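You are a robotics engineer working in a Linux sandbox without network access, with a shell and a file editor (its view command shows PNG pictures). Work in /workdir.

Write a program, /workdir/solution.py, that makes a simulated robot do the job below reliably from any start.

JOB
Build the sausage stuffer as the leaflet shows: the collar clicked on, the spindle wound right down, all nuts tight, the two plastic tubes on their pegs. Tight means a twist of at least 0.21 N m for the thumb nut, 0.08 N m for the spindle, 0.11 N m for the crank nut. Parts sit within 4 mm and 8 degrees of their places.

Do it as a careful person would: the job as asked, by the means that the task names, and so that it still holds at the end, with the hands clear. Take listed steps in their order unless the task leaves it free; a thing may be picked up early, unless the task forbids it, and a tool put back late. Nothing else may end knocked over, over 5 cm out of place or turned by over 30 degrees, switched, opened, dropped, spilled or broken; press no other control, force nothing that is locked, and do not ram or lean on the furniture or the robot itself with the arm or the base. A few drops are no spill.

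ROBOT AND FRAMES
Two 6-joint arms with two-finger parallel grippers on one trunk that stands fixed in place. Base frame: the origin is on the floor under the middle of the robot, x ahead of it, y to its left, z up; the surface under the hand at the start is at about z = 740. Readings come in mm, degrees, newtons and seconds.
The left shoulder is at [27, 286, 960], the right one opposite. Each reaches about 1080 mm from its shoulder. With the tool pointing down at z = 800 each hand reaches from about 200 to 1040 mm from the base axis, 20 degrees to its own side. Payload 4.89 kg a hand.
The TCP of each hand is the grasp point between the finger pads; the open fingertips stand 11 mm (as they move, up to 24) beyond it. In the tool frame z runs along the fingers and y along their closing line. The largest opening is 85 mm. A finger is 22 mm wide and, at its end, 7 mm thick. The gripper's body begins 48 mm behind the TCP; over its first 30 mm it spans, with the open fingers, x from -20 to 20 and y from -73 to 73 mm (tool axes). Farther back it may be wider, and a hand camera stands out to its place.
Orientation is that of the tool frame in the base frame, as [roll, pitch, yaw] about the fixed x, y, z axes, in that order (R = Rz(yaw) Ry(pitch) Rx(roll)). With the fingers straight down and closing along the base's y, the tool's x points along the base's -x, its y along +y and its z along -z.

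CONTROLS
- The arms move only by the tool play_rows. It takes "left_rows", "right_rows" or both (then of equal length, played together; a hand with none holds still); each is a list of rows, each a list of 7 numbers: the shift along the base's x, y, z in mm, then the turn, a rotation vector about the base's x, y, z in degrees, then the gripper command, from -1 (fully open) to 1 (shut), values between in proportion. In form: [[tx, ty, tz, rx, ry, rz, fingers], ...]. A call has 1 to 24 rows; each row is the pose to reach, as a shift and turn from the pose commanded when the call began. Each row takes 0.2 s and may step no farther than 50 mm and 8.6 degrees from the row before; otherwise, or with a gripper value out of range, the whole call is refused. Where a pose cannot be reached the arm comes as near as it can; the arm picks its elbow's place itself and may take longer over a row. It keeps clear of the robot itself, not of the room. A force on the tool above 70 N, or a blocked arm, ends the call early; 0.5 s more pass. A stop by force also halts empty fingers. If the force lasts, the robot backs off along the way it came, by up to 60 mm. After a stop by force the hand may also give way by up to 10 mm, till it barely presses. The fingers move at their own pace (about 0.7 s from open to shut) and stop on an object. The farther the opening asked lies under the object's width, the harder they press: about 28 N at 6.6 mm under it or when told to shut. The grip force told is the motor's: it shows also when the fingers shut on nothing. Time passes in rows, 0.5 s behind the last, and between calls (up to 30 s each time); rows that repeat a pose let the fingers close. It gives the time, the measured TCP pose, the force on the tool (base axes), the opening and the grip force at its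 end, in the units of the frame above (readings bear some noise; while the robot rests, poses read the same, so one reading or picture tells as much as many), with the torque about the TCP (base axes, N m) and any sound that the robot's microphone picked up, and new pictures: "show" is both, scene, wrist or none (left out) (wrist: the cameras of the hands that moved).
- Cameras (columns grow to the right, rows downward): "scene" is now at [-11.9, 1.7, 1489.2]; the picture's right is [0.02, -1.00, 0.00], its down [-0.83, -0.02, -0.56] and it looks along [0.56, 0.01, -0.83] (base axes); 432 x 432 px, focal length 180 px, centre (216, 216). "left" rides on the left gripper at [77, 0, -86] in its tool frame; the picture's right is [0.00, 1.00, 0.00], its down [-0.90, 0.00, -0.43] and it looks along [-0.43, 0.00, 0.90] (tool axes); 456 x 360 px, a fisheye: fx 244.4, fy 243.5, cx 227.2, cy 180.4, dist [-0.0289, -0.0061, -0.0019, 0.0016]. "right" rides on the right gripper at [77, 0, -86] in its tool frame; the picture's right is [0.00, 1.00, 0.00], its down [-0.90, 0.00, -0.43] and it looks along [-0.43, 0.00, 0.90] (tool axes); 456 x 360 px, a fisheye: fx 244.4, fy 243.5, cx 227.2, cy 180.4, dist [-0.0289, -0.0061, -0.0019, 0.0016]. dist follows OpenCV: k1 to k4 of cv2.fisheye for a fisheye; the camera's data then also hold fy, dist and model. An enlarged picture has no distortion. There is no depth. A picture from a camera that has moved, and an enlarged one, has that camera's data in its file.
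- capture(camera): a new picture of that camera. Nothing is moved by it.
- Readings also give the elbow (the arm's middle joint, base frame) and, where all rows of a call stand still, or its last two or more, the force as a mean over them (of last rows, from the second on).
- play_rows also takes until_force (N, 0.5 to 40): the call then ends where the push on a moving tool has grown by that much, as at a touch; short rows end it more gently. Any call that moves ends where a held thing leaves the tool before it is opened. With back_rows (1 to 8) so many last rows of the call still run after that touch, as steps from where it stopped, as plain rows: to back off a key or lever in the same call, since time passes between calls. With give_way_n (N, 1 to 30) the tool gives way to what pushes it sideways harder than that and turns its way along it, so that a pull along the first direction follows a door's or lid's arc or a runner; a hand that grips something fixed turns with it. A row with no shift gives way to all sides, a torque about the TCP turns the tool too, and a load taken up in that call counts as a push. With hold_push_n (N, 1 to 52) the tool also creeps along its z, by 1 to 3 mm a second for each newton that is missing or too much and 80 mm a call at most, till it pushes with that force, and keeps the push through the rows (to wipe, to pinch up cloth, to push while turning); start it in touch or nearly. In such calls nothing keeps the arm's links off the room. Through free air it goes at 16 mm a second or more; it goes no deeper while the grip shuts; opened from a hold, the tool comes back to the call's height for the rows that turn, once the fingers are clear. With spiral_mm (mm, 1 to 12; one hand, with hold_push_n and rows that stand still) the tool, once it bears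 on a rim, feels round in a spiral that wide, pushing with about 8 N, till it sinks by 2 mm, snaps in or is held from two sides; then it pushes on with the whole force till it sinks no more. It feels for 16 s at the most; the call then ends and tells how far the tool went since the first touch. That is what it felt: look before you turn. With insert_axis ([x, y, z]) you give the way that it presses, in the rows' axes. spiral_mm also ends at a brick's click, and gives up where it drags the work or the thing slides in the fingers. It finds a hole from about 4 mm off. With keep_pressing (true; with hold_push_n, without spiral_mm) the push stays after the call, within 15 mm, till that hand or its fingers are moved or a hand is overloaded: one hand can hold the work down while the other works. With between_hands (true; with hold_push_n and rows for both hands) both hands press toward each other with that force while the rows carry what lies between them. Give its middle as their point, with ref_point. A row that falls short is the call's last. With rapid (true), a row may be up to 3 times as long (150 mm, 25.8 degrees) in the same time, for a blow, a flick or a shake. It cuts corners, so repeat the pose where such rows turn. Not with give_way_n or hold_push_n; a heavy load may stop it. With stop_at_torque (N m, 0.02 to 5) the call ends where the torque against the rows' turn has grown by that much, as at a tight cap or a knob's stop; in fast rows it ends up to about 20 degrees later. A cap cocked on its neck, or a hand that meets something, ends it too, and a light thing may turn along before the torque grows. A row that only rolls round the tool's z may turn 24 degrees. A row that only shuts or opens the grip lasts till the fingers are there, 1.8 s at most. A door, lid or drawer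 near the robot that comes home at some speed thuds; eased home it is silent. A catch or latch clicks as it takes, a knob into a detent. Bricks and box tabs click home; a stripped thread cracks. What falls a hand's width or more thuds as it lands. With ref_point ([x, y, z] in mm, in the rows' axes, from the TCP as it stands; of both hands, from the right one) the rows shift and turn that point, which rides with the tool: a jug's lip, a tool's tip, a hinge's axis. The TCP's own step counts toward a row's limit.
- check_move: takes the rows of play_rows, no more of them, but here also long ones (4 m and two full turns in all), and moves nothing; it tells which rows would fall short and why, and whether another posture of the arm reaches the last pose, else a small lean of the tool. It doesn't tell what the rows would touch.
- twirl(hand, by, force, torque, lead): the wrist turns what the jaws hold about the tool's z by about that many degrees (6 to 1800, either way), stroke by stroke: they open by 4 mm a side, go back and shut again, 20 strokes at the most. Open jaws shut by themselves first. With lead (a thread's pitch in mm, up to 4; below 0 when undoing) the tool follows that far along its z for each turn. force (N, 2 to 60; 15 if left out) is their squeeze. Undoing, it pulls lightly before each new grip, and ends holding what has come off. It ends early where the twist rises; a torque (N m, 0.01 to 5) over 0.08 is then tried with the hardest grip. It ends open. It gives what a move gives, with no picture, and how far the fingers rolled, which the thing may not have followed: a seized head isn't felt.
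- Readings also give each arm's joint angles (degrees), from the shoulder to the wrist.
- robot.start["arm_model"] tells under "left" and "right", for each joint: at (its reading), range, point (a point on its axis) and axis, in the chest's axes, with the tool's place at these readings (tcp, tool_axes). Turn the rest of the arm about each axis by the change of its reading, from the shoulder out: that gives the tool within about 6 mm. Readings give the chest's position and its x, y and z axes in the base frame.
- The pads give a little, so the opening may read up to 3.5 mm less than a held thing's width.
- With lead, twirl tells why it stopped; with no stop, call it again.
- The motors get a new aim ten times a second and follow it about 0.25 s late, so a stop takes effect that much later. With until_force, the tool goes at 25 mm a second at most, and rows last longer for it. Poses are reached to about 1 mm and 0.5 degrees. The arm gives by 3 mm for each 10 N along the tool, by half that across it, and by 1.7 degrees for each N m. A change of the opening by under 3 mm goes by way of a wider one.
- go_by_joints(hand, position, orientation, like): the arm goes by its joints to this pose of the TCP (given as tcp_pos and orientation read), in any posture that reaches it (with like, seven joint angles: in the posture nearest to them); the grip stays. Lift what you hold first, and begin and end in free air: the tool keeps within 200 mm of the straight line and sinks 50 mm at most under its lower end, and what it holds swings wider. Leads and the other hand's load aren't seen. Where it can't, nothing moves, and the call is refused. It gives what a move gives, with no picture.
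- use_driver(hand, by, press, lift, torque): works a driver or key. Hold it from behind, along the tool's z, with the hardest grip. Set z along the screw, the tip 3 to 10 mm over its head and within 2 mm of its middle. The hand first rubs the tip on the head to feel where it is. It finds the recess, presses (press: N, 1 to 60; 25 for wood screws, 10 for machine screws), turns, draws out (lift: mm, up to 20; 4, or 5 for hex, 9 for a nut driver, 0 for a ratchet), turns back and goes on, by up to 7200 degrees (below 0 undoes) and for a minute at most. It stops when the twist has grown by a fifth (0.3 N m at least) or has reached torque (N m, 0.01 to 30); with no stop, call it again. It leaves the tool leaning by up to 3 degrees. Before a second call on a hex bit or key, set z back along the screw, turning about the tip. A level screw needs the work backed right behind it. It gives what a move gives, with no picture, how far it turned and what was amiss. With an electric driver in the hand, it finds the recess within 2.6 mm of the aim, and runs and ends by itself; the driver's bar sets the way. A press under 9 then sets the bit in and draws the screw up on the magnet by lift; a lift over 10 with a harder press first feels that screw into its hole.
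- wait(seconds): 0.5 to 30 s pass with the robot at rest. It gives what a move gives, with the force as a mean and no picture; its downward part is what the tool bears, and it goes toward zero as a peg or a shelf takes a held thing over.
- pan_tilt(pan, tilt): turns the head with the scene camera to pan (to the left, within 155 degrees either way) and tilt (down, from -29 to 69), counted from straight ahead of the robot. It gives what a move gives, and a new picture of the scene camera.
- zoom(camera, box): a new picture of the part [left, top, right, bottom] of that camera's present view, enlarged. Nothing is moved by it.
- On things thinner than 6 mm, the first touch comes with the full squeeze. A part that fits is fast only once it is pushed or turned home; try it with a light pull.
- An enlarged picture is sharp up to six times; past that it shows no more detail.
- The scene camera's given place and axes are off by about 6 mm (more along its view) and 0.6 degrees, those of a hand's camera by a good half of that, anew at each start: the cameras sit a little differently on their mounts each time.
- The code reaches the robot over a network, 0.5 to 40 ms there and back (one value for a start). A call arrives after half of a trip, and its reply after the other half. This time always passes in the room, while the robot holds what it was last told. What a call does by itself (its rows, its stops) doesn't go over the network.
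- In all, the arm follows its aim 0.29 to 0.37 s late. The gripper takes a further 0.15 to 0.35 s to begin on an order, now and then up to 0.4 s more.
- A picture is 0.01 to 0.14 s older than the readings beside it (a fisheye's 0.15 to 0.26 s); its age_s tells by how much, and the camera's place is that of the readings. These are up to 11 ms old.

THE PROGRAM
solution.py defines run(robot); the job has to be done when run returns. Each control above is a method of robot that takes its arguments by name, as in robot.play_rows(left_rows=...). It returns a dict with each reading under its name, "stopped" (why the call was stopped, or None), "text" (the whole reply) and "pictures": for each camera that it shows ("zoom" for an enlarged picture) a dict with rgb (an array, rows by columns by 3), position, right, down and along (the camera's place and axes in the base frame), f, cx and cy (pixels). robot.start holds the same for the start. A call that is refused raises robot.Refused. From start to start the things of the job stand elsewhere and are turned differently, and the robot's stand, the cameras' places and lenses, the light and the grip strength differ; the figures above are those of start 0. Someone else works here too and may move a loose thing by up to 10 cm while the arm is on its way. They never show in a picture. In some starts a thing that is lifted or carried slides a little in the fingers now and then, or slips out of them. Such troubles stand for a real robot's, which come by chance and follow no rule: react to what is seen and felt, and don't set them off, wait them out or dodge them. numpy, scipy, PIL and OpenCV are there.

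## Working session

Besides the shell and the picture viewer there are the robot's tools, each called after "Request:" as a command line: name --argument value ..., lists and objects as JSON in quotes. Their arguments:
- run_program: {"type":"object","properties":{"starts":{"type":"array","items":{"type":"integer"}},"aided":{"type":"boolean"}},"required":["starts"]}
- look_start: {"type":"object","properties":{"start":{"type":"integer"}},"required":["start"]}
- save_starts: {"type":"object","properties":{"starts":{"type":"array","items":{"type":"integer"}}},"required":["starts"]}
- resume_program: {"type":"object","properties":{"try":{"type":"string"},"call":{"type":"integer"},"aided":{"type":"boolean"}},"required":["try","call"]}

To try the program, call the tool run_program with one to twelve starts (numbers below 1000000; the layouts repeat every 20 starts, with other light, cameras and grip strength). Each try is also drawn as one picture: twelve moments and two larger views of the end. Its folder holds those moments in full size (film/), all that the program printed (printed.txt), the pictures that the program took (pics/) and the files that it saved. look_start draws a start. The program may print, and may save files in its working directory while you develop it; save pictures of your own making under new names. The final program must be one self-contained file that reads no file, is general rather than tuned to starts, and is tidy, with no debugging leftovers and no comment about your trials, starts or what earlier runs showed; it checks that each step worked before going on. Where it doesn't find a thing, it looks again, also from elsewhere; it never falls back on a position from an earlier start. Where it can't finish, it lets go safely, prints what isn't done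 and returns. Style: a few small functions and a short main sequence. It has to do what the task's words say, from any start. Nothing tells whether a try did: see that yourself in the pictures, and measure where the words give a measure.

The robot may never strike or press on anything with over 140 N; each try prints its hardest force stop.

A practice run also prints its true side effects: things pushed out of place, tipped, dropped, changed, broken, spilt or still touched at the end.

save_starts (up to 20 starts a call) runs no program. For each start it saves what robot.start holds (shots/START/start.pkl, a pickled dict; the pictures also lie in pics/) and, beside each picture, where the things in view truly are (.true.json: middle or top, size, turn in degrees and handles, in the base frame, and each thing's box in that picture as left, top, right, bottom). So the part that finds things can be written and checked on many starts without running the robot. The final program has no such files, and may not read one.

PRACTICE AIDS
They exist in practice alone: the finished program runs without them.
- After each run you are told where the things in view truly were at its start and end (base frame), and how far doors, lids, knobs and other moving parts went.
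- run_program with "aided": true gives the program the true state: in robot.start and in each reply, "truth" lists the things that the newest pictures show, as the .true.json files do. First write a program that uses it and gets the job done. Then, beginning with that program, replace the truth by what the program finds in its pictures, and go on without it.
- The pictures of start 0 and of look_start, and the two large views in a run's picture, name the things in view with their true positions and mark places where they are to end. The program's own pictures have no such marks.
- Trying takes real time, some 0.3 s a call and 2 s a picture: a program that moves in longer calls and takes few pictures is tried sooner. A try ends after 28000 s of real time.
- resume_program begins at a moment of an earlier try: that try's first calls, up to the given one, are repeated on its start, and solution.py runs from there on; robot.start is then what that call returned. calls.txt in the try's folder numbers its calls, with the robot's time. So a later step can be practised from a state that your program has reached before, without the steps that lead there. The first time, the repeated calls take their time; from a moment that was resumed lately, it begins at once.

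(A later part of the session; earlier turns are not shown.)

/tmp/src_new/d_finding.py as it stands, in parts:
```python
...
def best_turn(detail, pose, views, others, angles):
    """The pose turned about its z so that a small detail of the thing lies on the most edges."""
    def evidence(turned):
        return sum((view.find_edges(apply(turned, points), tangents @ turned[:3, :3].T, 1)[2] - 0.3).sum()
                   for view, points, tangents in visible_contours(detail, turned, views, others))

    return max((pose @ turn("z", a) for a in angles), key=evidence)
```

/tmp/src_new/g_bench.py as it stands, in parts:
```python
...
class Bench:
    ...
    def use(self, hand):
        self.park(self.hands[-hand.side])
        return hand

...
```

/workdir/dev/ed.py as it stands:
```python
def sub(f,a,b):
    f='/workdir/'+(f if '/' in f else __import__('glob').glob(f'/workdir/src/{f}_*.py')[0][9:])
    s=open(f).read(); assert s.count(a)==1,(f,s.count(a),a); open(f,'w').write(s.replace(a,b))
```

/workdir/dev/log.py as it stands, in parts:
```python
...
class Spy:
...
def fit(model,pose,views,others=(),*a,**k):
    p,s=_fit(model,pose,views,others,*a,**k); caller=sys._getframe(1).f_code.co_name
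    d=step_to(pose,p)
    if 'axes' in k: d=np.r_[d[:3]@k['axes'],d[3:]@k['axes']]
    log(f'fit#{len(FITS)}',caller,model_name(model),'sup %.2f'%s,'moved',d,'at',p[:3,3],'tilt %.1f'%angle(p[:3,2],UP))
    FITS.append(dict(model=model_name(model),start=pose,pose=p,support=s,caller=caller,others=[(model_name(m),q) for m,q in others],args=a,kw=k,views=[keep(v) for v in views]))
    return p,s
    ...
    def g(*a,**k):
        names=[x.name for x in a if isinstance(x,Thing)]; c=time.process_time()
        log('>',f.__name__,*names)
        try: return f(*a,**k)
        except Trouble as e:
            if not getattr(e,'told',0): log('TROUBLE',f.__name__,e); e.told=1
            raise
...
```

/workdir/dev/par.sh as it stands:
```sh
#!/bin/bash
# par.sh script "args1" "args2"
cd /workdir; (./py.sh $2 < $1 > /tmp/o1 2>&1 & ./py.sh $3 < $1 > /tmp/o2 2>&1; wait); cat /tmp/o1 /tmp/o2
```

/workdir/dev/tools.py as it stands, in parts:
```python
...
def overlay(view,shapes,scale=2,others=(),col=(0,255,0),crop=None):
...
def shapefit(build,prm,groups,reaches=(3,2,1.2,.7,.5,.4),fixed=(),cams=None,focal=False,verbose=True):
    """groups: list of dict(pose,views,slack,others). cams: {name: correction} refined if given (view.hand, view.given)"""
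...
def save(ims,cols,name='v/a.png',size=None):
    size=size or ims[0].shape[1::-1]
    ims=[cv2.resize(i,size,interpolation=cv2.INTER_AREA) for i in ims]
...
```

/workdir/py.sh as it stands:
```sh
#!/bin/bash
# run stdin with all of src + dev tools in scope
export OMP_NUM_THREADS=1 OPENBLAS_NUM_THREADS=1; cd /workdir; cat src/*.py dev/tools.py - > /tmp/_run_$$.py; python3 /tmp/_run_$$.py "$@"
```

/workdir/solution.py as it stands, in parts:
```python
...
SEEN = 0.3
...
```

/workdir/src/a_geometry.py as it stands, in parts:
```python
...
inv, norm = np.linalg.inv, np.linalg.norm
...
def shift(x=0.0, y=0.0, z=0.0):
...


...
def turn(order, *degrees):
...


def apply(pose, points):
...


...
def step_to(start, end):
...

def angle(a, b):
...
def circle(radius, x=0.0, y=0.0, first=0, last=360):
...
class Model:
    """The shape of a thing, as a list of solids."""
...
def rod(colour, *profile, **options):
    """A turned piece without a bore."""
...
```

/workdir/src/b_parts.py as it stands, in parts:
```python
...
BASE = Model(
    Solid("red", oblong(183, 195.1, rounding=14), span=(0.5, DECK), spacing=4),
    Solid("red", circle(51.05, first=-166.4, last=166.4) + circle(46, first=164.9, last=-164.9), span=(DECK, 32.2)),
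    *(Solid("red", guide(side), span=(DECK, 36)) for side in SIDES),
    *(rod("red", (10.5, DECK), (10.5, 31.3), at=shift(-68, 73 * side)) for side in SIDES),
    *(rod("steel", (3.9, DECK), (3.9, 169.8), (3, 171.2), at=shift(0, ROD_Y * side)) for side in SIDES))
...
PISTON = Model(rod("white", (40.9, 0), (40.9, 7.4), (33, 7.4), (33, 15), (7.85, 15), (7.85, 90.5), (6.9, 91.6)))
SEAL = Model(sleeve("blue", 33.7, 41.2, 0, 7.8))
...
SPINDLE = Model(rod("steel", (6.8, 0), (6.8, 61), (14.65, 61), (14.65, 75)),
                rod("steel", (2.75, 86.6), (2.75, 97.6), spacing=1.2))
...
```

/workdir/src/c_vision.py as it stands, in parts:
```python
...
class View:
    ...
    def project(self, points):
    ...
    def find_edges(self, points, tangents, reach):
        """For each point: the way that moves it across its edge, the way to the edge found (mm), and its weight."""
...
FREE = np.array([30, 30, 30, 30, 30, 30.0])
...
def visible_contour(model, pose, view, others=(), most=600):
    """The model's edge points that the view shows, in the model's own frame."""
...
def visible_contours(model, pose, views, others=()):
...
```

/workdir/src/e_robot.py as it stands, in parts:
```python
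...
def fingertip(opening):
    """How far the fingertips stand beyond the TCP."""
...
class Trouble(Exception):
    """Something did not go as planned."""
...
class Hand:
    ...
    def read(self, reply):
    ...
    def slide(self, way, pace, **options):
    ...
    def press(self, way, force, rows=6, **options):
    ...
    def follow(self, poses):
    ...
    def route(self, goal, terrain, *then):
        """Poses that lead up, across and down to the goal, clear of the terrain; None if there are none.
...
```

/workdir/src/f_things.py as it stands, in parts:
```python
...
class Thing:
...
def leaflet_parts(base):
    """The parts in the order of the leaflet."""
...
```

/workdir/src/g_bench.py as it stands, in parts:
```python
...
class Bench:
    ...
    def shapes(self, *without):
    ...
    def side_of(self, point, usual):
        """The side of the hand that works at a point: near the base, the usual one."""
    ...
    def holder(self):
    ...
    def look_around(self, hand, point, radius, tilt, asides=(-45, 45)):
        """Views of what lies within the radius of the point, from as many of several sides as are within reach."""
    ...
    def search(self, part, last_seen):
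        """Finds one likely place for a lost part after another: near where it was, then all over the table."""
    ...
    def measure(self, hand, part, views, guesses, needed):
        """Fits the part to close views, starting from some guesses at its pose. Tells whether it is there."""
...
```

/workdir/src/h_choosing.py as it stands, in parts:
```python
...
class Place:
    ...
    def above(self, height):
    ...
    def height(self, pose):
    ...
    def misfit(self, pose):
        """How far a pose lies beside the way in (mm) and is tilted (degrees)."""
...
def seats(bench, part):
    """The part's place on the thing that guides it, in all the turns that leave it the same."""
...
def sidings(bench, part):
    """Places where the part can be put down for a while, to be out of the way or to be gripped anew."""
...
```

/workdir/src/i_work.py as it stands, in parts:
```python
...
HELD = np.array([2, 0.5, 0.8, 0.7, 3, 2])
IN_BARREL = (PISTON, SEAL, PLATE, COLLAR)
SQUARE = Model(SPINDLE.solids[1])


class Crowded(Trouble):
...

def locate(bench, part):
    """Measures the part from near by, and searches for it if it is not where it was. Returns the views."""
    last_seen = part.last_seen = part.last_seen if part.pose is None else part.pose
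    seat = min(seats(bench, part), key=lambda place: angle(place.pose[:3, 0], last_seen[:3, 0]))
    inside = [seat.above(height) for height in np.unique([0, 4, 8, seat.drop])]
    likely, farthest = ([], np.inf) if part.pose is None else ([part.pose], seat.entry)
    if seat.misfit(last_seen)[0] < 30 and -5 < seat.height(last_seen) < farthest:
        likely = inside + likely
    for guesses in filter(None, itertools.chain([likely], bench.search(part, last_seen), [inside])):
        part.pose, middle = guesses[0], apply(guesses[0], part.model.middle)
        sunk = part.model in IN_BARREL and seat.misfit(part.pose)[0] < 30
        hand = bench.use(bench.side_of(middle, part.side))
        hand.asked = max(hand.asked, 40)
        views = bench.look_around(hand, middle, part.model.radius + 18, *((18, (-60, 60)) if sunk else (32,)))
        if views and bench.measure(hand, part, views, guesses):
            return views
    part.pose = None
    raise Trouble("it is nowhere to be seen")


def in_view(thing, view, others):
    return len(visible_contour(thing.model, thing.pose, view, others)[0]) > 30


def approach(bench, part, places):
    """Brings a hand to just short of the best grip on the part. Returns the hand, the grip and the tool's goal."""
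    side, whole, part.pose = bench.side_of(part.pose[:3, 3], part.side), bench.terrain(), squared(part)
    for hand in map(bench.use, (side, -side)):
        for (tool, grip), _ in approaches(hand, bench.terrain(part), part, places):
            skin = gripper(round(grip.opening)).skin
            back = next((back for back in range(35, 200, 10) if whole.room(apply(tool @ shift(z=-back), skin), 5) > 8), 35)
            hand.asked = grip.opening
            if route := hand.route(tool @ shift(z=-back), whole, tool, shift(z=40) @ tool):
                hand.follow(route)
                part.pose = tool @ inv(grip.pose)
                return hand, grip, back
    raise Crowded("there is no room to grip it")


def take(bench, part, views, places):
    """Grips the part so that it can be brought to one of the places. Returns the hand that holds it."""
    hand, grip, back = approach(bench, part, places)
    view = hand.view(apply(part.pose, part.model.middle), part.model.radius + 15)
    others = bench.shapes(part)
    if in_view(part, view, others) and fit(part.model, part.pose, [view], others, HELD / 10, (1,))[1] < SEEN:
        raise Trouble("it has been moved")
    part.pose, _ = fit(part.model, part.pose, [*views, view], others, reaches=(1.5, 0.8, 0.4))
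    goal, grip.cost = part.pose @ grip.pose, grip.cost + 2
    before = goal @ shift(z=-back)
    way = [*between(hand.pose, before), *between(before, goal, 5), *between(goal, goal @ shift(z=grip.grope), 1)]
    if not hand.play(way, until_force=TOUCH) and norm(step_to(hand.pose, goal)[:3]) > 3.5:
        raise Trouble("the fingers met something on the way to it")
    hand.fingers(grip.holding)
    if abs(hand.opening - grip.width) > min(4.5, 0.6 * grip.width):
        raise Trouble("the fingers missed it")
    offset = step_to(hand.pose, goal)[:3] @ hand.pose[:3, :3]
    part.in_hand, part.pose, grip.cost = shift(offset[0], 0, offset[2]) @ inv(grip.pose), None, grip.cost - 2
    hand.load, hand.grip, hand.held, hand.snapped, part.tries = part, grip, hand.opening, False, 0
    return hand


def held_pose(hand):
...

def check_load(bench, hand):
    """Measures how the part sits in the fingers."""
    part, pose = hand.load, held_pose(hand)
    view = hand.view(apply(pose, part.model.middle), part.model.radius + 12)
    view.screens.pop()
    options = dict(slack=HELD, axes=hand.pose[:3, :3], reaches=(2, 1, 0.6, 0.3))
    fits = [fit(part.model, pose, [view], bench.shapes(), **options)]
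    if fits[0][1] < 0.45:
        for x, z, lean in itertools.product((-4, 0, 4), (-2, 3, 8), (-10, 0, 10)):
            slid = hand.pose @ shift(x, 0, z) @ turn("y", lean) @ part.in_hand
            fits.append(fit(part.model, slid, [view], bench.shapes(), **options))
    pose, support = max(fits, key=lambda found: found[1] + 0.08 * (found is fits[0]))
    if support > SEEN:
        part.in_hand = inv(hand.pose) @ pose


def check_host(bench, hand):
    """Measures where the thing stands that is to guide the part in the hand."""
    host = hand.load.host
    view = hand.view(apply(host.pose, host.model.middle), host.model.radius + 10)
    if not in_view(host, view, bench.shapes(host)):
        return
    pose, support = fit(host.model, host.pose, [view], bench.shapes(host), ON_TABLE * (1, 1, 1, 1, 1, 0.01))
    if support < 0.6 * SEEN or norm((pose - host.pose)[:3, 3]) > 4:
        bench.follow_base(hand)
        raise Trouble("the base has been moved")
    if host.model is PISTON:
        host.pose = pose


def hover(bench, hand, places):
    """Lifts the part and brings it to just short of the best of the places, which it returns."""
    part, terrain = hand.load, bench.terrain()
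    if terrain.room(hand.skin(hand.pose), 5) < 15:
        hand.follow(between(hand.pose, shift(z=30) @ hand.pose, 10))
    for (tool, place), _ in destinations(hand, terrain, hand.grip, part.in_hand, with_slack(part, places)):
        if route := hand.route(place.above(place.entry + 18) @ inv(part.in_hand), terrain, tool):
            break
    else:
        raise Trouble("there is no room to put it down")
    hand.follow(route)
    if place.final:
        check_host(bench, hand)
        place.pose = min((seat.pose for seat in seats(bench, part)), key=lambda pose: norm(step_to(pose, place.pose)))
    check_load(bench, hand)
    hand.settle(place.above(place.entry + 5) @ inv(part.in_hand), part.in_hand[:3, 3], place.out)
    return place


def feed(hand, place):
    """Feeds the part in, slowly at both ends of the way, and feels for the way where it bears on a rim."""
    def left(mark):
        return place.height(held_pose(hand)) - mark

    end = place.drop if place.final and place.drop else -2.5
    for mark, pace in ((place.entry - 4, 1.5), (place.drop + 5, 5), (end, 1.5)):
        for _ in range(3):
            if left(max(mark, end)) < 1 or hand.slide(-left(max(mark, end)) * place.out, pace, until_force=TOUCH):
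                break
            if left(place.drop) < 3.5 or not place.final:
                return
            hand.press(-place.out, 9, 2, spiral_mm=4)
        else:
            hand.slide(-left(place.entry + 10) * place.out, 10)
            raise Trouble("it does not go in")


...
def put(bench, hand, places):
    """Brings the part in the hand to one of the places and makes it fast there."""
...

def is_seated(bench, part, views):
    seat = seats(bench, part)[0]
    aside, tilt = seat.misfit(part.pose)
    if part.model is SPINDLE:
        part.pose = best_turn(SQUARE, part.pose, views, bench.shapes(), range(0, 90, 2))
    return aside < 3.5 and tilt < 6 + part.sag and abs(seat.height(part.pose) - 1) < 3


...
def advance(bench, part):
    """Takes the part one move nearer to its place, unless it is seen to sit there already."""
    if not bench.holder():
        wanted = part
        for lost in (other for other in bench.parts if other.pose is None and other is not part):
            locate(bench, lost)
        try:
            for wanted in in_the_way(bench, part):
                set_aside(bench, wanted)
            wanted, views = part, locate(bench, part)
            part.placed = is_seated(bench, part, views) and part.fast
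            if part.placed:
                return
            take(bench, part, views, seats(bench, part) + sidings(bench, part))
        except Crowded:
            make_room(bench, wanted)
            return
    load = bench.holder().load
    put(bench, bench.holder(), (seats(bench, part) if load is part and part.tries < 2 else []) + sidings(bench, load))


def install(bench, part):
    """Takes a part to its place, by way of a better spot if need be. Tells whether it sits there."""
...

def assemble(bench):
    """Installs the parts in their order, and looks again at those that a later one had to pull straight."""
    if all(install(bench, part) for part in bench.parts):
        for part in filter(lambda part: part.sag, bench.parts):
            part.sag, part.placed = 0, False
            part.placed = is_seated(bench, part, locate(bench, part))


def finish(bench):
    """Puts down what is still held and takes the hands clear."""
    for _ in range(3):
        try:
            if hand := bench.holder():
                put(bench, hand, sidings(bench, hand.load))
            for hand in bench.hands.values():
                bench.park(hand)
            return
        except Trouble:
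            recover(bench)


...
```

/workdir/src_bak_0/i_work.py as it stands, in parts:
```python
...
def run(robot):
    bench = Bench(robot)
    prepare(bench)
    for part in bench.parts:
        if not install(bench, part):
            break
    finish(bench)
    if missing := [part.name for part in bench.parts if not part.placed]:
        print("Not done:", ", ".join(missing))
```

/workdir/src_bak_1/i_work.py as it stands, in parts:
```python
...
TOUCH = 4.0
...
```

```bash
cd /workdir && python3 - <<'EOF'
import sys; sys.path.insert(0,'dev')
from ed import sub
sub('i','''SQUARE = Model(SPINDLE.solids[1])
''','')
s=open('src/i_work.py').read()
a=s.index('def locate(bench, part):'); b=s.index('def in_view(')
s=s[:a]+'''def near_seat(bench, part, pose):
    """Guesses at the pose of a part that was last seen at or above its place; none if it was seen elsewhere."""
    seat = min(seats(bench, part), key=lambda place: angle(place.pose[:3, 0], pose[:3, 0]))
    if seat.misfit(pose)[0] < 30 and -5 < seat.height(pose) < (np.inf if part.pose is None else seat.entry):
        return [seat.above(height) for height in np.unique([0, 4, 8, seat.drop])]
    return []


def examine(bench, part, guesses, needed):
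    """Looks from near by at where the part is thought to be. Returns the views, and whether they show it."""
    part.pose, middle = guesses[0], apply(guesses[0], part.model.middle)
    sunk = part.model in IN_BARREL and near_seat(bench, part, part.pose)
    hand = bench.use(bench.side_of(middle, part.side))
    hand.asked = max(hand.asked, 40)
    views = bench.look_around(hand, middle, part.model.radius + 18, *((18, (-60, 60)) if sunk else (32,)))
    return views, bool(views) and bench.measure(hand, part, views, guesses, needed)


def locate(bench, part):
    """Measures the part, and searches for it if it is not where it was. Returns the views that show it."""
    known = [] if part.pose is None else [part.pose]
    part.last_seen = [*known, part.last_seen][0]
    likely = near_seat(bench, part, part.last_seen) + known
    inside = near_seat(bench, part, seats(bench, part)[0].pose)
    needed, part.doubted = CLEAR if part.doubted else SEEN, False
    for guesses in filter(None, itertools.chain([likely], bench.search(part, part.last_seen), [inside])):
        views, seen = examine(bench, part, guesses, needed)
        bench.unsure = [] if seen else [*bench.unsure, (part.model, guesses[0])]
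        if seen:
            return views
    part.pose = None
    raise Trouble("it is nowhere to be seen")


'''+s[b:]
open('src/i_work.py','w').write(s)
sub('i','''            if route := hand.route(tool @ shift(z=-back), whole, tool, shift(z=40) @ tool):
                hand.follow(route)
''','''            if route := hand.route(tool @ shift(z=-back), whole, tool, shift(z=40) @ tool):
                grip.cost += 2
                hand.follow(route)
''')
sub('i','''    others = bench.shapes(part)
    if in_view(part, view''','''    others, part.doubted = bench.shapes(part), True
    if in_view(part, view''')
sub('i','''    goal, grip.cost = part.pose @ grip.pose, grip.cost + 2
''','''    goal = part.pose @ grip.pose
''')
sub('i','''    part.in_hand, part.pose, grip.cost = shift(offset[0], 0, offset[2]) @ inv(grip.pose), None, grip.cost - 2
    hand.load, hand.grip, hand.held, hand.snapped, part.tries = part, grip, hand.opening, False, 0
''','''    part.in_hand, part.pose = shift(offset[0], 0, offset[2]) @ inv(grip.pose), None
    part.tries, part.doubted, grip.cost = 0, False, grip.cost - 2
    hand.load, hand.grip, hand.held, hand.snapped = part, grip, hand.opening, False
''')
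s=open('src/i_work.py').read()
a=s.index('def check_load(bench, hand):'); b=s.index('def check_host(')
s=s[:a]+'''def check_load(bench, hand):
    """Measures how the part sits in the fingers, where it may have slid down or swung."""
    def fitted(slide, lean):
        pivot = shift(z=fingertip(hand.opening) - 5)
        guess = hand.pose @ shift(*slide * down) @ pivot @ turn("y", lean) @ inv(pivot) @ part.in_hand
        pose, support = fit(part.model, guess, [view], bench.shapes(), HELD, (2, 1, 0.6, 0.3), hand.pose[:3, :3])
        return support - 0.05 * bool(slide or lean), pose

    part, down = hand.load, -hand.pose[2, :3] * (1, 0, 1)
    view = hand.view(apply(held_pose(hand), part.model.middle), part.model.radius + 20)
    view.screens.pop()
    fits = [fitted(slide, 0) for slide in range(0, 30, 4)]
    if max(support for support, _ in fits) < 0.4:
        fits += [fitted(slide, lean) for slide in range(0, 30, 7) for lean in (-20, -10, 10, 20)]
    support, pose = max(fits, key=lambda found: found[0])
    if support > SEEN:
        part.in_hand = inv(hand.pose) @ pose


'''+s[b:]
open('src/i_work.py','w').write(s)
sub('i','''hand.route(place.above(place.entry + 18) @ inv''','''hand.route(shift(z=26) @ place.above(place.entry + 12) @ inv''')
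sub('i','''        for _ in range(3):
            if left(max(mark, end)) < 1 or hand.slide(-left(max(mark, end)) * place.out, pace, until_force=TOUCH):
                break
            if left(place.drop) < 3.5 or not place.final:
                return
            hand.press(-place.out, 9, 2, spiral_mm=4)
        else:
            hand.slide(-left(place.entry + 10) * place.out, 10)
            raise Trouble("it does not go in")
''','''        for near_enough in (3.5, 5.5, 7.5, None):
            if near_enough is None or place.misfit(held_pose(hand))[0] > 7:
                hand.slide(-left(place.entry + 10) * place.out, 10)
                raise Trouble("it does not go in")
            if left(max(mark, end)) < 1 or hand.slide(-left(max(mark, end)) * place.out, pace, until_force=TOUCH):
                break
            if left(place.drop) < near_enough or not place.final:
                return
            hand.press(-place.out, 9, 2, spiral_mm=4)
''')
sub('i','''def is_seated(bench, part, views):
    seat = seats(bench, part)[0]
    aside, tilt = seat.misfit(part.pose)
    if part.model is SPINDLE:
        part.pose = best_turn(SQUARE, part.pose, views, bench.shapes(), range(0, 90, 2))
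    return aside < 3.5 and tilt < 6 + part.sag and abs(seat.height(part.pose) - 1) < 3
''','''def is_seated(bench, part):
    seat = seats(bench, part)[0]
    aside, tilt = seat.misfit(part.pose)
    return aside < 3.5 and tilt < 6 + part.sag and abs(seat.height(part.pose) - 1) < 3


def bed_down(bench, seal):
    """Waggles the piston under a seal that is in the barrel until it lies flat. Tells whether it does."""
    piston = next(part for part in bench.parts if part.model is PISTON)
    guesses = near_seat(bench, seal, seal.last_seen if seal.pose is None else seal.pose)
    for lift in (15, 45, 45, 0) if guesses else ():
        views, seen = examine(bench, seal, guesses, CLEAR)
        if seen and is_seated(bench, seal):
            return True
        if lift:
            hand = take(bench, piston, views, seats(bench, piston))
            hand.follow([shift(3 * np.cos(a), 3 * np.sin(a), 4 + lift * np.sin(a / 12)) @ hand.pose
                         for a in np.linspace(0, 12 * np.pi, 48)] + [shift(z=4) @ hand.pose])
            put(bench, hand, seats(bench, piston))
    return False
''')
sub('i','''            wanted, views = part, locate(bench, part)
            part.placed = is_seated(bench, part, views) and part.fast
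            if part.placed:
                return
            take(''','''            wanted, part.placed = part, part.model is SEAL and bed_down(bench, part)
            if not part.placed:
                views = locate(bench, part)
                part.placed = is_seated(bench, part) and part.fast
            if part.placed:
                return
            take(''')
sub('i','''    put(bench, bench.holder(), (seats(bench, part) if load is part and part.tries < 2 else []) + sidings(bench, load))
''','''    its_turn = load.placed or (load is part and part.tries < 2)
    put(bench, bench.holder(), (seats(bench, load) if its_turn else []) + sidings(bench, load))
''')
s=open('src/i_work.py').read()
a=s.index('def assemble(bench):'); b=s.index('def finish(')
s=s[:a]+s[b:]
s=s.replace('''        assemble(bench)
''','''        for part in bench.parts:
            if not install(bench, part):
                break
''')
open('src/i_work.py','w').write(s)
EOF
cat > dev/t_guise.py <<'EOF'
import collections
P={p.model:p for p in leaflet_parts(Thing('b',BASE))}
for s in eval(sys.argv[1]):
    F=fits(f'025_start{s}'); groups=collections.defaultdict(list)
    for k,f in enumerate(F):
        if f['caller']=='measure' and f['m'] in P and P[f['m']].detail: groups[f['model'],tuple(f['views'])].append((k,f))
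    out=[]
    for (m,v),L in groups.items():
        k,f=max(L,key=lambda e:e[1]['support']); part=P[f['m']]; vs=f['get'](); t=time.process_time()
        pose,s0=fit(f['m'],f['pose'],vs,f['o'])
        ev=[sum((view.find_edges(apply(g,p),tn@g[:3,:3].T,1)[2]-.3).sum() for view,p,tn in visible_contours(part.detail,g,vs,[(part.model,g),*f['o']])) for g in (pose@c for c in part.guises)]
        j=int(np.argmax(ev)); g=pose@part.guises[j]; q,s1=fit(f['m'],g,vs,f['o'],reaches=(1.5,.8,.4))
        if len(ev)==2: out.append(f"{m[:7]}#{k} z{pose[2,2]:+.0f} {ev[0]:.0f}/{ev[1]:.0f}{'*%.2f>%.2f'%(s0,s1) if j else ''}")
        else: out.append(f"{m[:4]}#{k} j{j} {ev[j]:.0f}/{np.median(ev):.0f} {s0:.2f}>{s1:.2f} spin{step_to(g,q)[5]:.1f}")
    print(s,' | '.join(out),flush=True); fits.cache_clear()
EOF
dev/par.sh dev/t_guise.py "(200,207,208,209,210)" "(211,212,213,214,218)"
```

```text
200 BARR#23 j0 63/-17 0.66>0.66 spin0.0 | BARR#29 j0 55/-15 0.55>0.54 spin0.0 | PLATE#77 z+1 92/0 | PLATE#84 z+1 74/0 | BRIDGE#116 z+1 92/20 | BRIDGE#123 z+1 94/7 | THUMB_N#146 z+1 0/-28 | THUMB_N#154 z+1 0/-28 | THUMB_N#157 z+1 0/-39 | THUMB_N#162 z+1 0/-29 | THUMB_N#170 z+1 0/-29 | SPIN#174 j44 61/21 0.41>0.42 spin0.0 | SPIN#207 j35 64/35 0.41>0.43 spin0.1 | CRANK_N#223 z-1 -16/0*0.60>0.64 | CRANK_N#230 z+1 0/-15
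207 BARR#23 j0 66/-18 0.66>0.66 spin-0.0 | BARR#27 j0 64/-25 0.68>0.68 spin0.0 | BARR#33 j0 56/-15 0.61>0.61 spin-0.0 | PLATE#168 z+1 93/0 | PLATE#174 z+1 85/0 | BRIDGE#211 z+1 92/24 | BRIDGE#218 z+1 104/11 | THUMB_N#241 z+1 0/-31 | THUMB_N#247 z+1 0/-30 | THUMB_N#252 z+1 0/-28 | THUMB_N#258 z+1 0/-29 | SPIN#264 j44 56/32 0.44>0.44 spin0.0 | SPIN#297 j41 82/15 0.39>0.40 spin-0.0 | CRANK_N#316 z+1 0/-14 | CRANK_N#322 z+1 0/-16
208 BARR#23 j70 16/-28 0.55>0.52 spin0.1 | BARR#59 j68 29/-24 0.49>0.56 spin0.1 | BARR#122 j66 27/-24 0.49>0.57 spin0.5 | BARR#126 j62 17/-18 0.52>0.59 spin-1.6 | BARR#161 j60 10/-28 0.45>0.53 spin-0.9 | BARR#199 j58 23/-20 0.47>0.55 spin0.8 | BARR#206 j61 16/-17 0.48>0.55 spin-1.8
209 BARR#23 j0 50/-18 0.62>0.62 spin0.0 | BARR#27 j0 58/-25 0.65>0.65 spin0.0 | BARR#32 j0 48/-16 0.67>0.67 spin-0.0 | PLATE#136 z+1 102/0 | PLATE#142 z+1 82/0
210 BARR#23 j0 59/-19 0.65>0.67 spin-0.4 | BARR#30 j0 47/-14 0.69>0.68 spin0.0
211 BARR#23 j0 49/-20 0.57>0.57 spin-0.0 | BARR#30 j0 47/-16 0.64>0.64 spin0.0 | THUMB_N#32 z+1 0/-31 | PLATE#77 z+1 88/0 | PLATE#83 z+1 73/0 | BRIDGE#117 z+1 74/-5 | BRIDGE#124 z+1 97/26 | THUMB_N#151 z+1 0/-30 | THUMB_N#159 z+1 0/-30 | THUMB_N#162 z+1 0/-29 | THUMB_N#170 z+1 0/-28 | SPIN#174 j1 65/24 0.41>0.41 spin0.0 | SPIN#211 j43 70/37 0.39>0.41 spin-0.0 | CRANK_N#222 z-1 -12/0*0.76>0.68 | CRANK_N#254 z-0 -4/0*0.51>0.57 | CRANK_N#259 z-1 37/0 | CRANK_N#264 z+0 20/-6 | CRANK_N#268 z+1 0/-14 | CRANK_N#274 z+1 0/-3 | CRANK_N#281 z-1 37/0 | CRANK_N#286 z+0 20/-7 | CRANK_N#290 z+1 0/-14 | CRANK_N#296 z+1 0/-16
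212 BARR#23 j0 57/-19 0.64>0.64 spin0.0 | BARR#27 j0 50/-18 0.63>0.63 spin0.0 | BARR#32 j0 12/-25 0.66>0.66 spin-0.0 | PLATE#75 z-1 0/79*0.65>0.63 | PLATE#81 z+1 90/0 | BRIDGE#113 z+1 95/27 | BRIDGE#120 z+1 109/18 | THUMB_N#143 z+1 0/-29 | THUMB_N#151 z+1 0/-31 | THUMB_N#154 z+1 0/-26 | THUMB_N#161 z+1 0/-32 | SPIN#165 j0 64/26 0.44>0.46 spin0.1 | SPIN#198 j44 68/38 0.39>0.41 spin0.1 | CRANK_N#215 z-1 -13/0*0.69>0.65 | CRANK_N#246 z-0 9/0 | CRANK_N#251 z-1 37/0 | CRANK_N#255 z+0 16/-6 | CRANK_N#259 z+1 0/-13 | CRANK_N#265 z+1 0/-15
213 BARR#23 j0 36/-20 0.58>0.58 spin-0.0 | BARR#59 j0 46/-17 0.58>0.58 spin0.0 | PLATE#196 z+1 95/0 | PLATE#202 z+1 81/0 | BRIDGE#235 z+1 96/18 | BRIDGE#240 z+1 95/20 | BRIDGE#246 z+1 108/9 | THUMB_N#270 z+1 0/-30 | THUMB_N#276 z+1 0/-32 | THUMB_N#281 z+1 0/-30 | THUMB_N#290 z+1 0/-31 | SPIN#293 j2 52/24 0.48>0.49 spin0.1 | SPIN#382 j43 78/14 0.44>0.44 spin0.2 | SPIN#473 j44 85/23 0.44>0.43 spin0.1 | SPIN#510 j1 75/40 0.40>0.41 spin0.0 | CRANK_N#521 z+1 0/-12 | CRANK_N#526 z-1 -16/0*0.63>0.64 | CRANK_N#533 z+1 0/-16
214 BARR#23 j0 56/-21 0.64>0.64 spin-0.0 | BARR#29 j0 52/-16 0.65>0.65 spin-0.0 | PLATE#71 z-1 0/84*0.60>0.60 | PLATE#78 z+1 85/0 | BRIDGE#109 z+1 89/25 | BRIDGE#115 z+1 92/20 | THUMB_N#139 z+1 0/-24 | THUMB_N#145 z+1 0/-29 | THUMB_N#150 z+1 0/-26 | THUMB_N#157 z+1 0/-28 | SPIN#162 j44 62/26 0.41>0.41 spin0.0 | SPIN#199 j0 73/17 0.45>0.45 spin-0.1 | CRANK_N#215 z+1 0/-14 | CRANK_N#223 z+1 0/-15
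218 BARR#23 j0 50/-19 0.60>0.60 spin0.0 | BARR#29 j0 46/-16 0.57>0.57 spin-0.0 | PLATE#72 z+1 102/0 | PLATE#106 z+1 88/0 | BRIDGE#157 z+1 91/24 | BRIDGE#164 z+1 102/20 | THUMB_N#187 z+1 0/-28 | THUMB_N#194 z+1 0/-27 | THUMB_N#198 z+1 0/-27 | THUMB_N#204 z+1 0/-28 | SPIN#210 j44 55/24 0.48>0.48 spin0.1 | SPIN#242 j0 64/36 0.41>0.40 spin0.0 | CRANK_N#262 z+1 0/-15 | CRANK_N#270 z+1 0/-15
```

```bash
cd /workdir && ./py.sh <<'EOF'
ims=[]
for run,k in (('025_start207',264),('025_start207',297),('025_start207',268),('025_start214',166)):
    f=fits(run)[k]; v=f['get']()[0]
    p,s=fit(SPINDLE,f['pose'],f['get'](),f['o'],reaches=(1,.6,.4))
    pts,tan=visible_contour(SPINDLE,p,v,f['o'],most=3000); P=apply(p,pts); w=v.find_edges(P,tan@p[:3,:3].T,.5)[2]
    px=v.project(P); c=(px.min(0)+px.max(0))/2; h=int((px.max(0)-px.min(0)).max()/2*1.15)
    raw=cv2.resize(cv2.getRectSubPix(v.rgb,(2*h,2*h),(float(c[0]),float(c[1]))),(480,480),interpolation=cv2.INTER_CUBIC); im=raw.copy()
    for (u,vv),ww in zip((px-c)*240/h+240,w): cv2.circle(im,(int(u),int(vv)),1,(0,255,0) if ww>.4 else (255,0,0),-1)
    ims+=[raw,im]
save(ims[::2]+ims[1::2],4)
EOF
```

```text
(no output)
```

View /workdir/v/a.png

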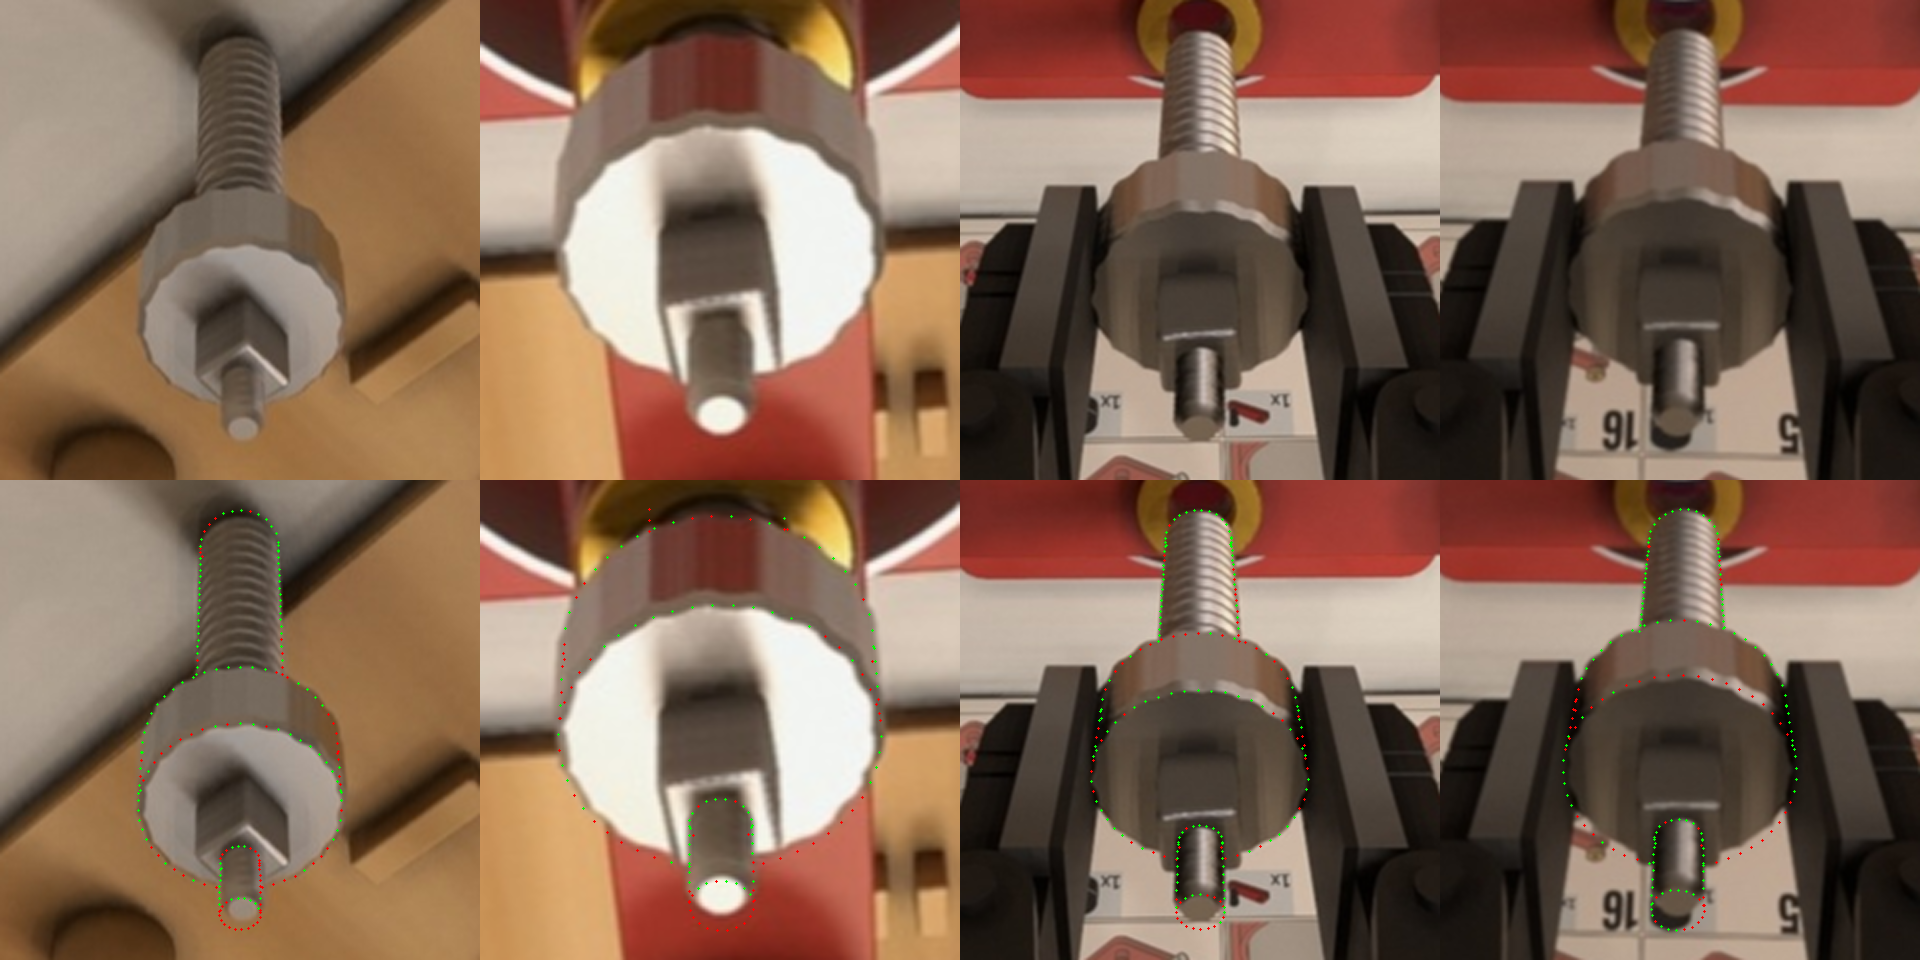

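```bash
cd /workdir && ./py.sh <<'EOF'
G=[]
for s,ks in ((207,(264,297,268)),(214,(162,199,166)),(200,(174,207,178)),(212,(165,198,170)),(213,(293,510,305))):
    for k in ks:
        f=fits(f'025_start{s}')[k]; G.append(dict(pose=f['pose'],views=f['get'](),others=f['o'],slack=FREE if len(f['views'])>1 else np.array([2,2,2,1,1,1.])))
def sup(m): return np.array([fit(m,g['pose'],g['views'],g['others'],g['slack'])[1] for g in G])
print(sup(SPINDLE).round(2),sup(SPINDLE).mean())
def build(r,r0,z0,R,za,zb,Rt,rs,zs,rt,zt):
    return Model(rod("steel",(r0,0),(r,z0),(r,za),(R,za),(R,zb-.7),(Rt,zb)),rod("steel",(rs,86.6),(rs,zs),(rt,zt),spacing=1.2))
import io,contextlib
with contextlib.redirect_stdout(io.StringIO()) as o: prm,m=shapefit(build,dict(r=6.8,r0=6.2,z0=3,R=14.6,za=61,zb=75,Rt=13.8,rs=2.75,zs=96.6,rt=1.9,zt=97.6),G,reaches=(1,.7,.5,.4),fixed=('zb','z0'))
print(o.getvalue().split('\n')[0]); s=sup(m); print(s.round(2),s.mean())
for name,m in dict(a=Model(rod("steel",(6.8,0),(6.8,61),(14.5,61),(14.5,72),(13.9,75)),rod("steel",(2.75,86.6),(2.75,95),(2,97.3),spacing=1.2)),
   b=Model(rod("steel",(6.8,0),(6.8,61),(14.5,61),(14.5,72),(13.9,75)),rod("steel",(2.75,86.6),(2.75,95),(2,97.3),spacing=2)),
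   c=Model(rod("steel",(6.7,0),(6.7,61),(14.5,61),(14.5,72),(13.7,75)),rod("steel",(2.75,86.6),(2.75,94.5),(1.8,97.3),spacing=2))).items():
    s=sup(m); print(name,s.round(2),s.mean())
EOF
```

```text
[0.44 0.39 0.49 0.41 0.45 0.51 0.41 0.41 0.52 0.44 0.39 0.47 0.48 0.4  0.54] 0.4506913399930182
r=6.83 r0=6.11 R=14.99 za=62.16 Rt=14.06 rs=2.79 zs=95.89 rt=1.96 zt=96.93 support 0.55
[0.58 0.61 0.63 0.51 0.48 0.61 0.54 0.59 0.61 0.56 0.59 0.63 0.56 0.59 0.65] 0.5814627888578507
a [0.52 0.56 0.63 0.49 0.45 0.61 0.51 0.57 0.59 0.51 0.58 0.6  0.52 0.53 0.63] 0.5535805310391458
b [0.53 0.56 0.65 0.49 0.44 0.63 0.52 0.55 0.6  0.51 0.57 0.61 0.52 0.52 0.64] 0.556482840955654
c [0.44 0.47 0.62 0.46 0.39 0.61 0.44 0.46 0.59 0.44 0.47 0.6  0.5  0.46 0.63] 0.506480419442424
```

```bash
cd /workdir && python3 - <<'EOF'
import sys; sys.path.insert(0,'dev')
from ed import sub
sub('b','''SPINDLE = Model(rod("steel", (6.8, 0), (6.8, 61), (14.65, 61), (14.65, 75)),
                rod("steel", (2.75, 86.6), (2.75, 97.6), spacing=1.2))''','''SPINDLE = Model(rod("steel", (6.1, 0), (6.8, 3), (6.8, 62.1), (15, 62.1), (15, 74.3), (14.05, 75)),
                rod("steel", (2.8, 86.6), (2.8, 95.9), (2, 96.9), spacing=1.2))''')
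EOF
cat > dev/t_load.py <<'EOF'
class H: pass
for s in eval(sys.argv[1]):
    run=f'025_start{s}'; F=fits(run); last=None; out=[]; lows=[]; t0=time.process_time(); n=0
    for k,f in enumerate(F):
        if f['caller']!='check_load' or f['views']==last: continue
        last=f['views']; v=f['get']()[0]; tool=v.screens[0][1]; n+=1
        h=H(); h.pose=tool; h.load=H(); h.load.model=f['m']; h.load.in_hand=inh=inv(tool)@f['start']; h.view=lambda *a:v
        h.opening=2*np.abs(v.screens[0][0].solids[3].loops[0][0,0]); v.screens=[*v.screens,None]
        b=H(); b.shapes=lambda:f['o']; check_load(b,h)
        sup=fit(f['m'],tool@h.load.in_hand,[v],f['o'],HELD/100,(.3,))[1]
        e=h.load.in_hand@inv(inh); piv=np.array([0,0,fingertip(h.opening)-5]); d=apply(e,piv)-piv; r=step_to(np.eye(4),e)[3:]
        if norm(d)>2.5 or norm(r)>4 or sup<.42: out.append(f"{f['model'][:7]}#{k} {sup:.2f} {d.round(0)} {r.round(0)}")
    print(s,n,'%.1fs each'%((time.process_time()-t0)/n),' | '.join(out),flush=True); fits.cache_clear()
EOF
dev/par.sh dev/t_load.py "(200,207,208,209,210)" "(211,212,213,214,218)"
```

```text
200 22 0.6s each SEAL#66 0.85 [-0.  1.  1.] [2. 1. 3.] | SPACER#111 0.65 [-2. -0.  2.] [-0.  0.  0.] | WHITE_T#242 0.40 [0. 0. 0.] [-0. -1.  0.]
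207 21 0.6s each FORK#48 0.77 [-1.  0.  8.] [ 0. -1.  0.]
208 11 1.5s each BARREL#29 0.57 [-2.  0. -3.] [ 0. -0. -3.] | BARREL#30 0.11 [-0.  0.  0.] [-0. -0.  0.] | BARREL#65 0.16 [0. 0. 0.] [-0.  0. -0.] | BARREL#93 0.13 [ 0. -0. -0.] [-0. -0. -0.] | BARREL#131 0.18 [0. 0. 0.] [-0. -0.  0.] | BARREL#159 0.40 [-1. -0. -1.] [-0.  0. -1.] | BARREL#167 0.33 [-0.  0. -1.] [-1. -1. -1.]
209 13 0.7s each STEEL_T#43 0.11 [ 0. -0.  0.] [ 0.  0. -0.] | STEEL_T#71 0.08 [-0.  0.  0.] [-0.  0. -0.] | SEAL#130 0.72 [-0.  1.  3.] [ 1. -2.  0.]
210 5 0.6s each 
211 27 0.6s each CRANK_N#225 0.38 [-1.  0.  0.] [-0.  1.  0.]
212 23 0.6s each CRANK_N#218 0.47 [ 0.  0. -1.] [-0. -4.  0.]
213 31 0.6s each BARREL#27 0.65 [-1. -1. 19.] [ 2.  0. -1.] | BARREL#56 0.62 [-1.  0.  3.] [-0. -2. -1.] | STEEL_T#77 0.10 [-0.  0.  0.] [ 0. -0. -0.] | STEEL_T#109 0.38 [-1.  1. -1.] [-0.  1.  1.] | SPINDLE#297 0.55 [1. 0. 3.] [-0.  0.  0.] | SPINDLE#326 0.56 [-1.  0.  4.] [1. 0. 0.] | SPINDLE#354 0.55 [-0.  0.  3.] [ 1.  1. -0.]
214 20 0.5s each SEAL#64 0.68 [2. 0. 2.] [3. 0. 0.]
218 19 0.5s each 
```

```bash
cd /workdir && ./py.sh <<'EOF'
F=fits('025_start209'); ims=[]
for k in (170,):
    f=F[k]; v=f['get']()[0]; tool=v.screens[0][1]; inh=inv(tool)@f['start']; down=-tool[2,:3]*(1,0,1)
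    for d in range(0,40,4):
        p,s=fit(f['m'],tool@shift(*d*down)@inh,[v],f['o'],HELD,(2,1,.6,.3),tool[:3,:3]); e=inv(tool)@p@inv(inh)
        print(d,'%.2f'%s,apply(e,(0,0,19))-(0,0,19),step_to(np.eye(4),e)[3:])
        if d in (0,24): ims.append(overlay(v,[(f['m'],p)],others=f['o'],scale=2))
f=F[43]; v=f['get']()[0]; ims.append(overlay(v,[(f['m'],f['start'])],others=f['o'],scale=2))
save([cv2.resize(F[170]['get']()[0].rgb,(480,480))]+ims,4,size=(480,480))
EOF
```

```text
0 0.48 [-1.29 -0.12  0.78] [ 0.67 -2.26  0.23]
4 0.39 [-1.82 -0.51  4.83] [-0.03  0.36  0.02]
8 0.41 [-1.34 -0.37  8.64] [ 0.21 -0.69  0.04]
12 0.40 [-1.28 -0.4  12.86] [ 0.3  -1.51  0.09]
16 0.41 [-0.97 -0.36 17.37] [ 0.42 -2.33  0.18]
20 0.38 [-1.53 -0.32 20.51] [0.13 0.71 0.  ]
24 0.43 [-0.99 -0.28 24.19] [ 0.24 -0.29  0.02]
28 0.36 [-1.14 -0.37 28.71] [ 0.26 -0.95  0.07]
32 0.36 [-1.93 -0.52 32.7 ] [ 0.25 -1.19  0.08]
36 0.39 [-1.75 -0.42 37.2 ] [ 0.51 -2.09  0.24]
```

View /workdir/v/a.png

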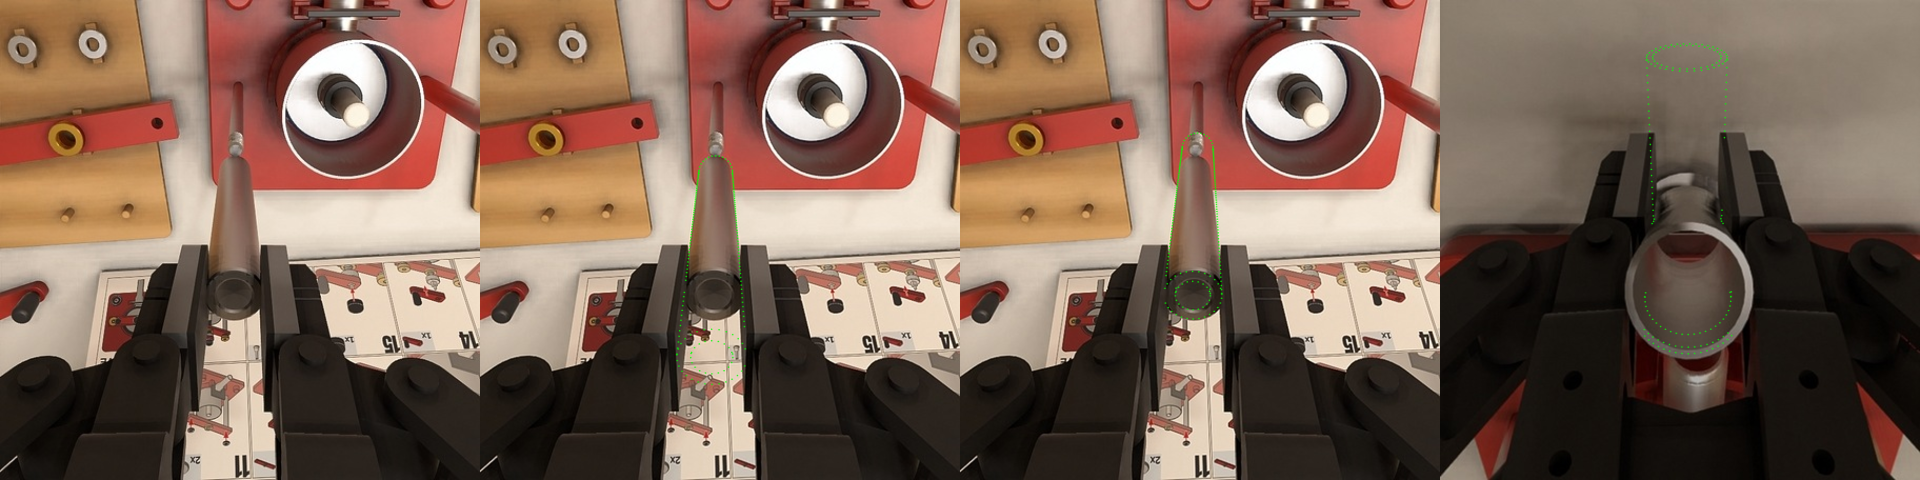

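```bash
cd /workdir && python3 - <<'EOF'
import sys; sys.path.insert(0,'dev')
from ed import sub
sub('i','''        return support - 0.05 * bool(slide or lean), pose
''','''        return support - 0.04 * bool(slide) - 0.04 * bool(lean) - abs(lean) / 500, pose
''')
sub('i','''< 0.4:
        fits += [fitted(slide, lean) for slide in range(0, 30, 7) for lean in (-20, -10, 10, 20)]
    support, pose = max(fits, key=lambda found: found[0])
    if support > SEEN:
        part.in_hand = inv(hand.pose) @ pose
''','''< 0.52:
        fits += [fitted(slide, lean) for slide in range(0, 30, 5) for lean in range(-56, 57, 8) if lean]
    support, pose = max(fits, key=lambda found: found[0])
    if support > SEEN:
        swing, part.in_hand = norm(step_to(held_pose(hand), pose)[3:]), inv(hand.pose) @ pose
        if swing > 7:
            part.tries += bool(part.pitch)
            raise Trouble("it has swung in the fingers")
''')
EOF
sed -i 's/b.shapes=lambda:f\[.o.\]; check_load(b,h)/b.shapes=lambda:f["o"]; h.load.tries=h.load.pitch=0\n        with contextlib.suppress(Trouble): check_load(b,h)/' dev/t_load.py; dev/par.sh dev/t_load.py "(200,207,208,209,210)" "(211,212,213,214,218)"
```

```text
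200 22 1.5s each SEAL#66 0.85 [-0.  1.  1.] [2. 1. 3.] | SPACER#111 0.65 [-2. -0.  2.] [-0.  0.  0.] | WHITE_T#242 0.40 [0. 0. 0.] [-0. -1.  0.]
207 21 1.3s each FORK#48 0.77 [-1.  0.  8.] [ 0. -1.  0.]
208 11 5.8s each BARREL#29 0.57 [-2.  0. -3.] [ 0. -0. -3.] | BARREL#30 0.36 [-1. -1. -1.] [ 0.  7. -1.] | BARREL#65 0.48 [ 2.  0. -2.] [-0.  6.  1.] | BARREL#93 0.13 [ 0. -0. -0.] [-0. -0. -0.] | BARREL#131 0.18 [0. 0. 0.] [-0. -0.  0.] | BARREL#159 0.40 [-1. -0. -1.] [-0.  0. -1.] | BARREL#167 0.33 [-0.  0. -1.] [-1. -1. -1.]
209 13 2.2s each STEEL_T#43 0.11 [ 0. -0.  0.] [ 0.  0. -0.] | STEEL_T#71 0.08 [-0.  0.  0.] [-0.  0. -0.] | SEAL#130 0.72 [-0.  1.  3.] [ 1. -2.  0.] | SPACER#170 0.74 [-0. -0. 21.] [ 1. -7.  1.]
210 5 0.6s each 
211 27 1.6s each CRANK_N#225 0.38 [-1.  0.  0.] [-0.  1.  0.]
212 23 1.1s each CRANK_N#218 0.47 [ 0.  0. -1.] [-0. -4.  0.]
213 31 2.2s each BARREL#27 0.65 [-1. -1. 19.] [ 2.  0. -1.] | BARREL#56 0.62 [-1.  0.  3.] [-0. -2. -1.] | STEEL_T#77 0.10 [-0.  0.  0.] [ 0. -0. -0.] | STEEL_T#109 0.38 [-1.  1. -1.] [-0.  1.  1.] | SPINDLE#297 0.55 [1. 0. 3.] [-0.  0.  0.] | SPINDLE#326 0.56 [-1.  0.  4.] [1. 0. 0.] | SPINDLE#354 0.55 [-0.  0.  3.] [ 1.  1. -0.]
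214 20 1.4s each SEAL#64 0.68 [2. 0. 2.] [3. 0. 0.]
218 19 1.4s each 
```

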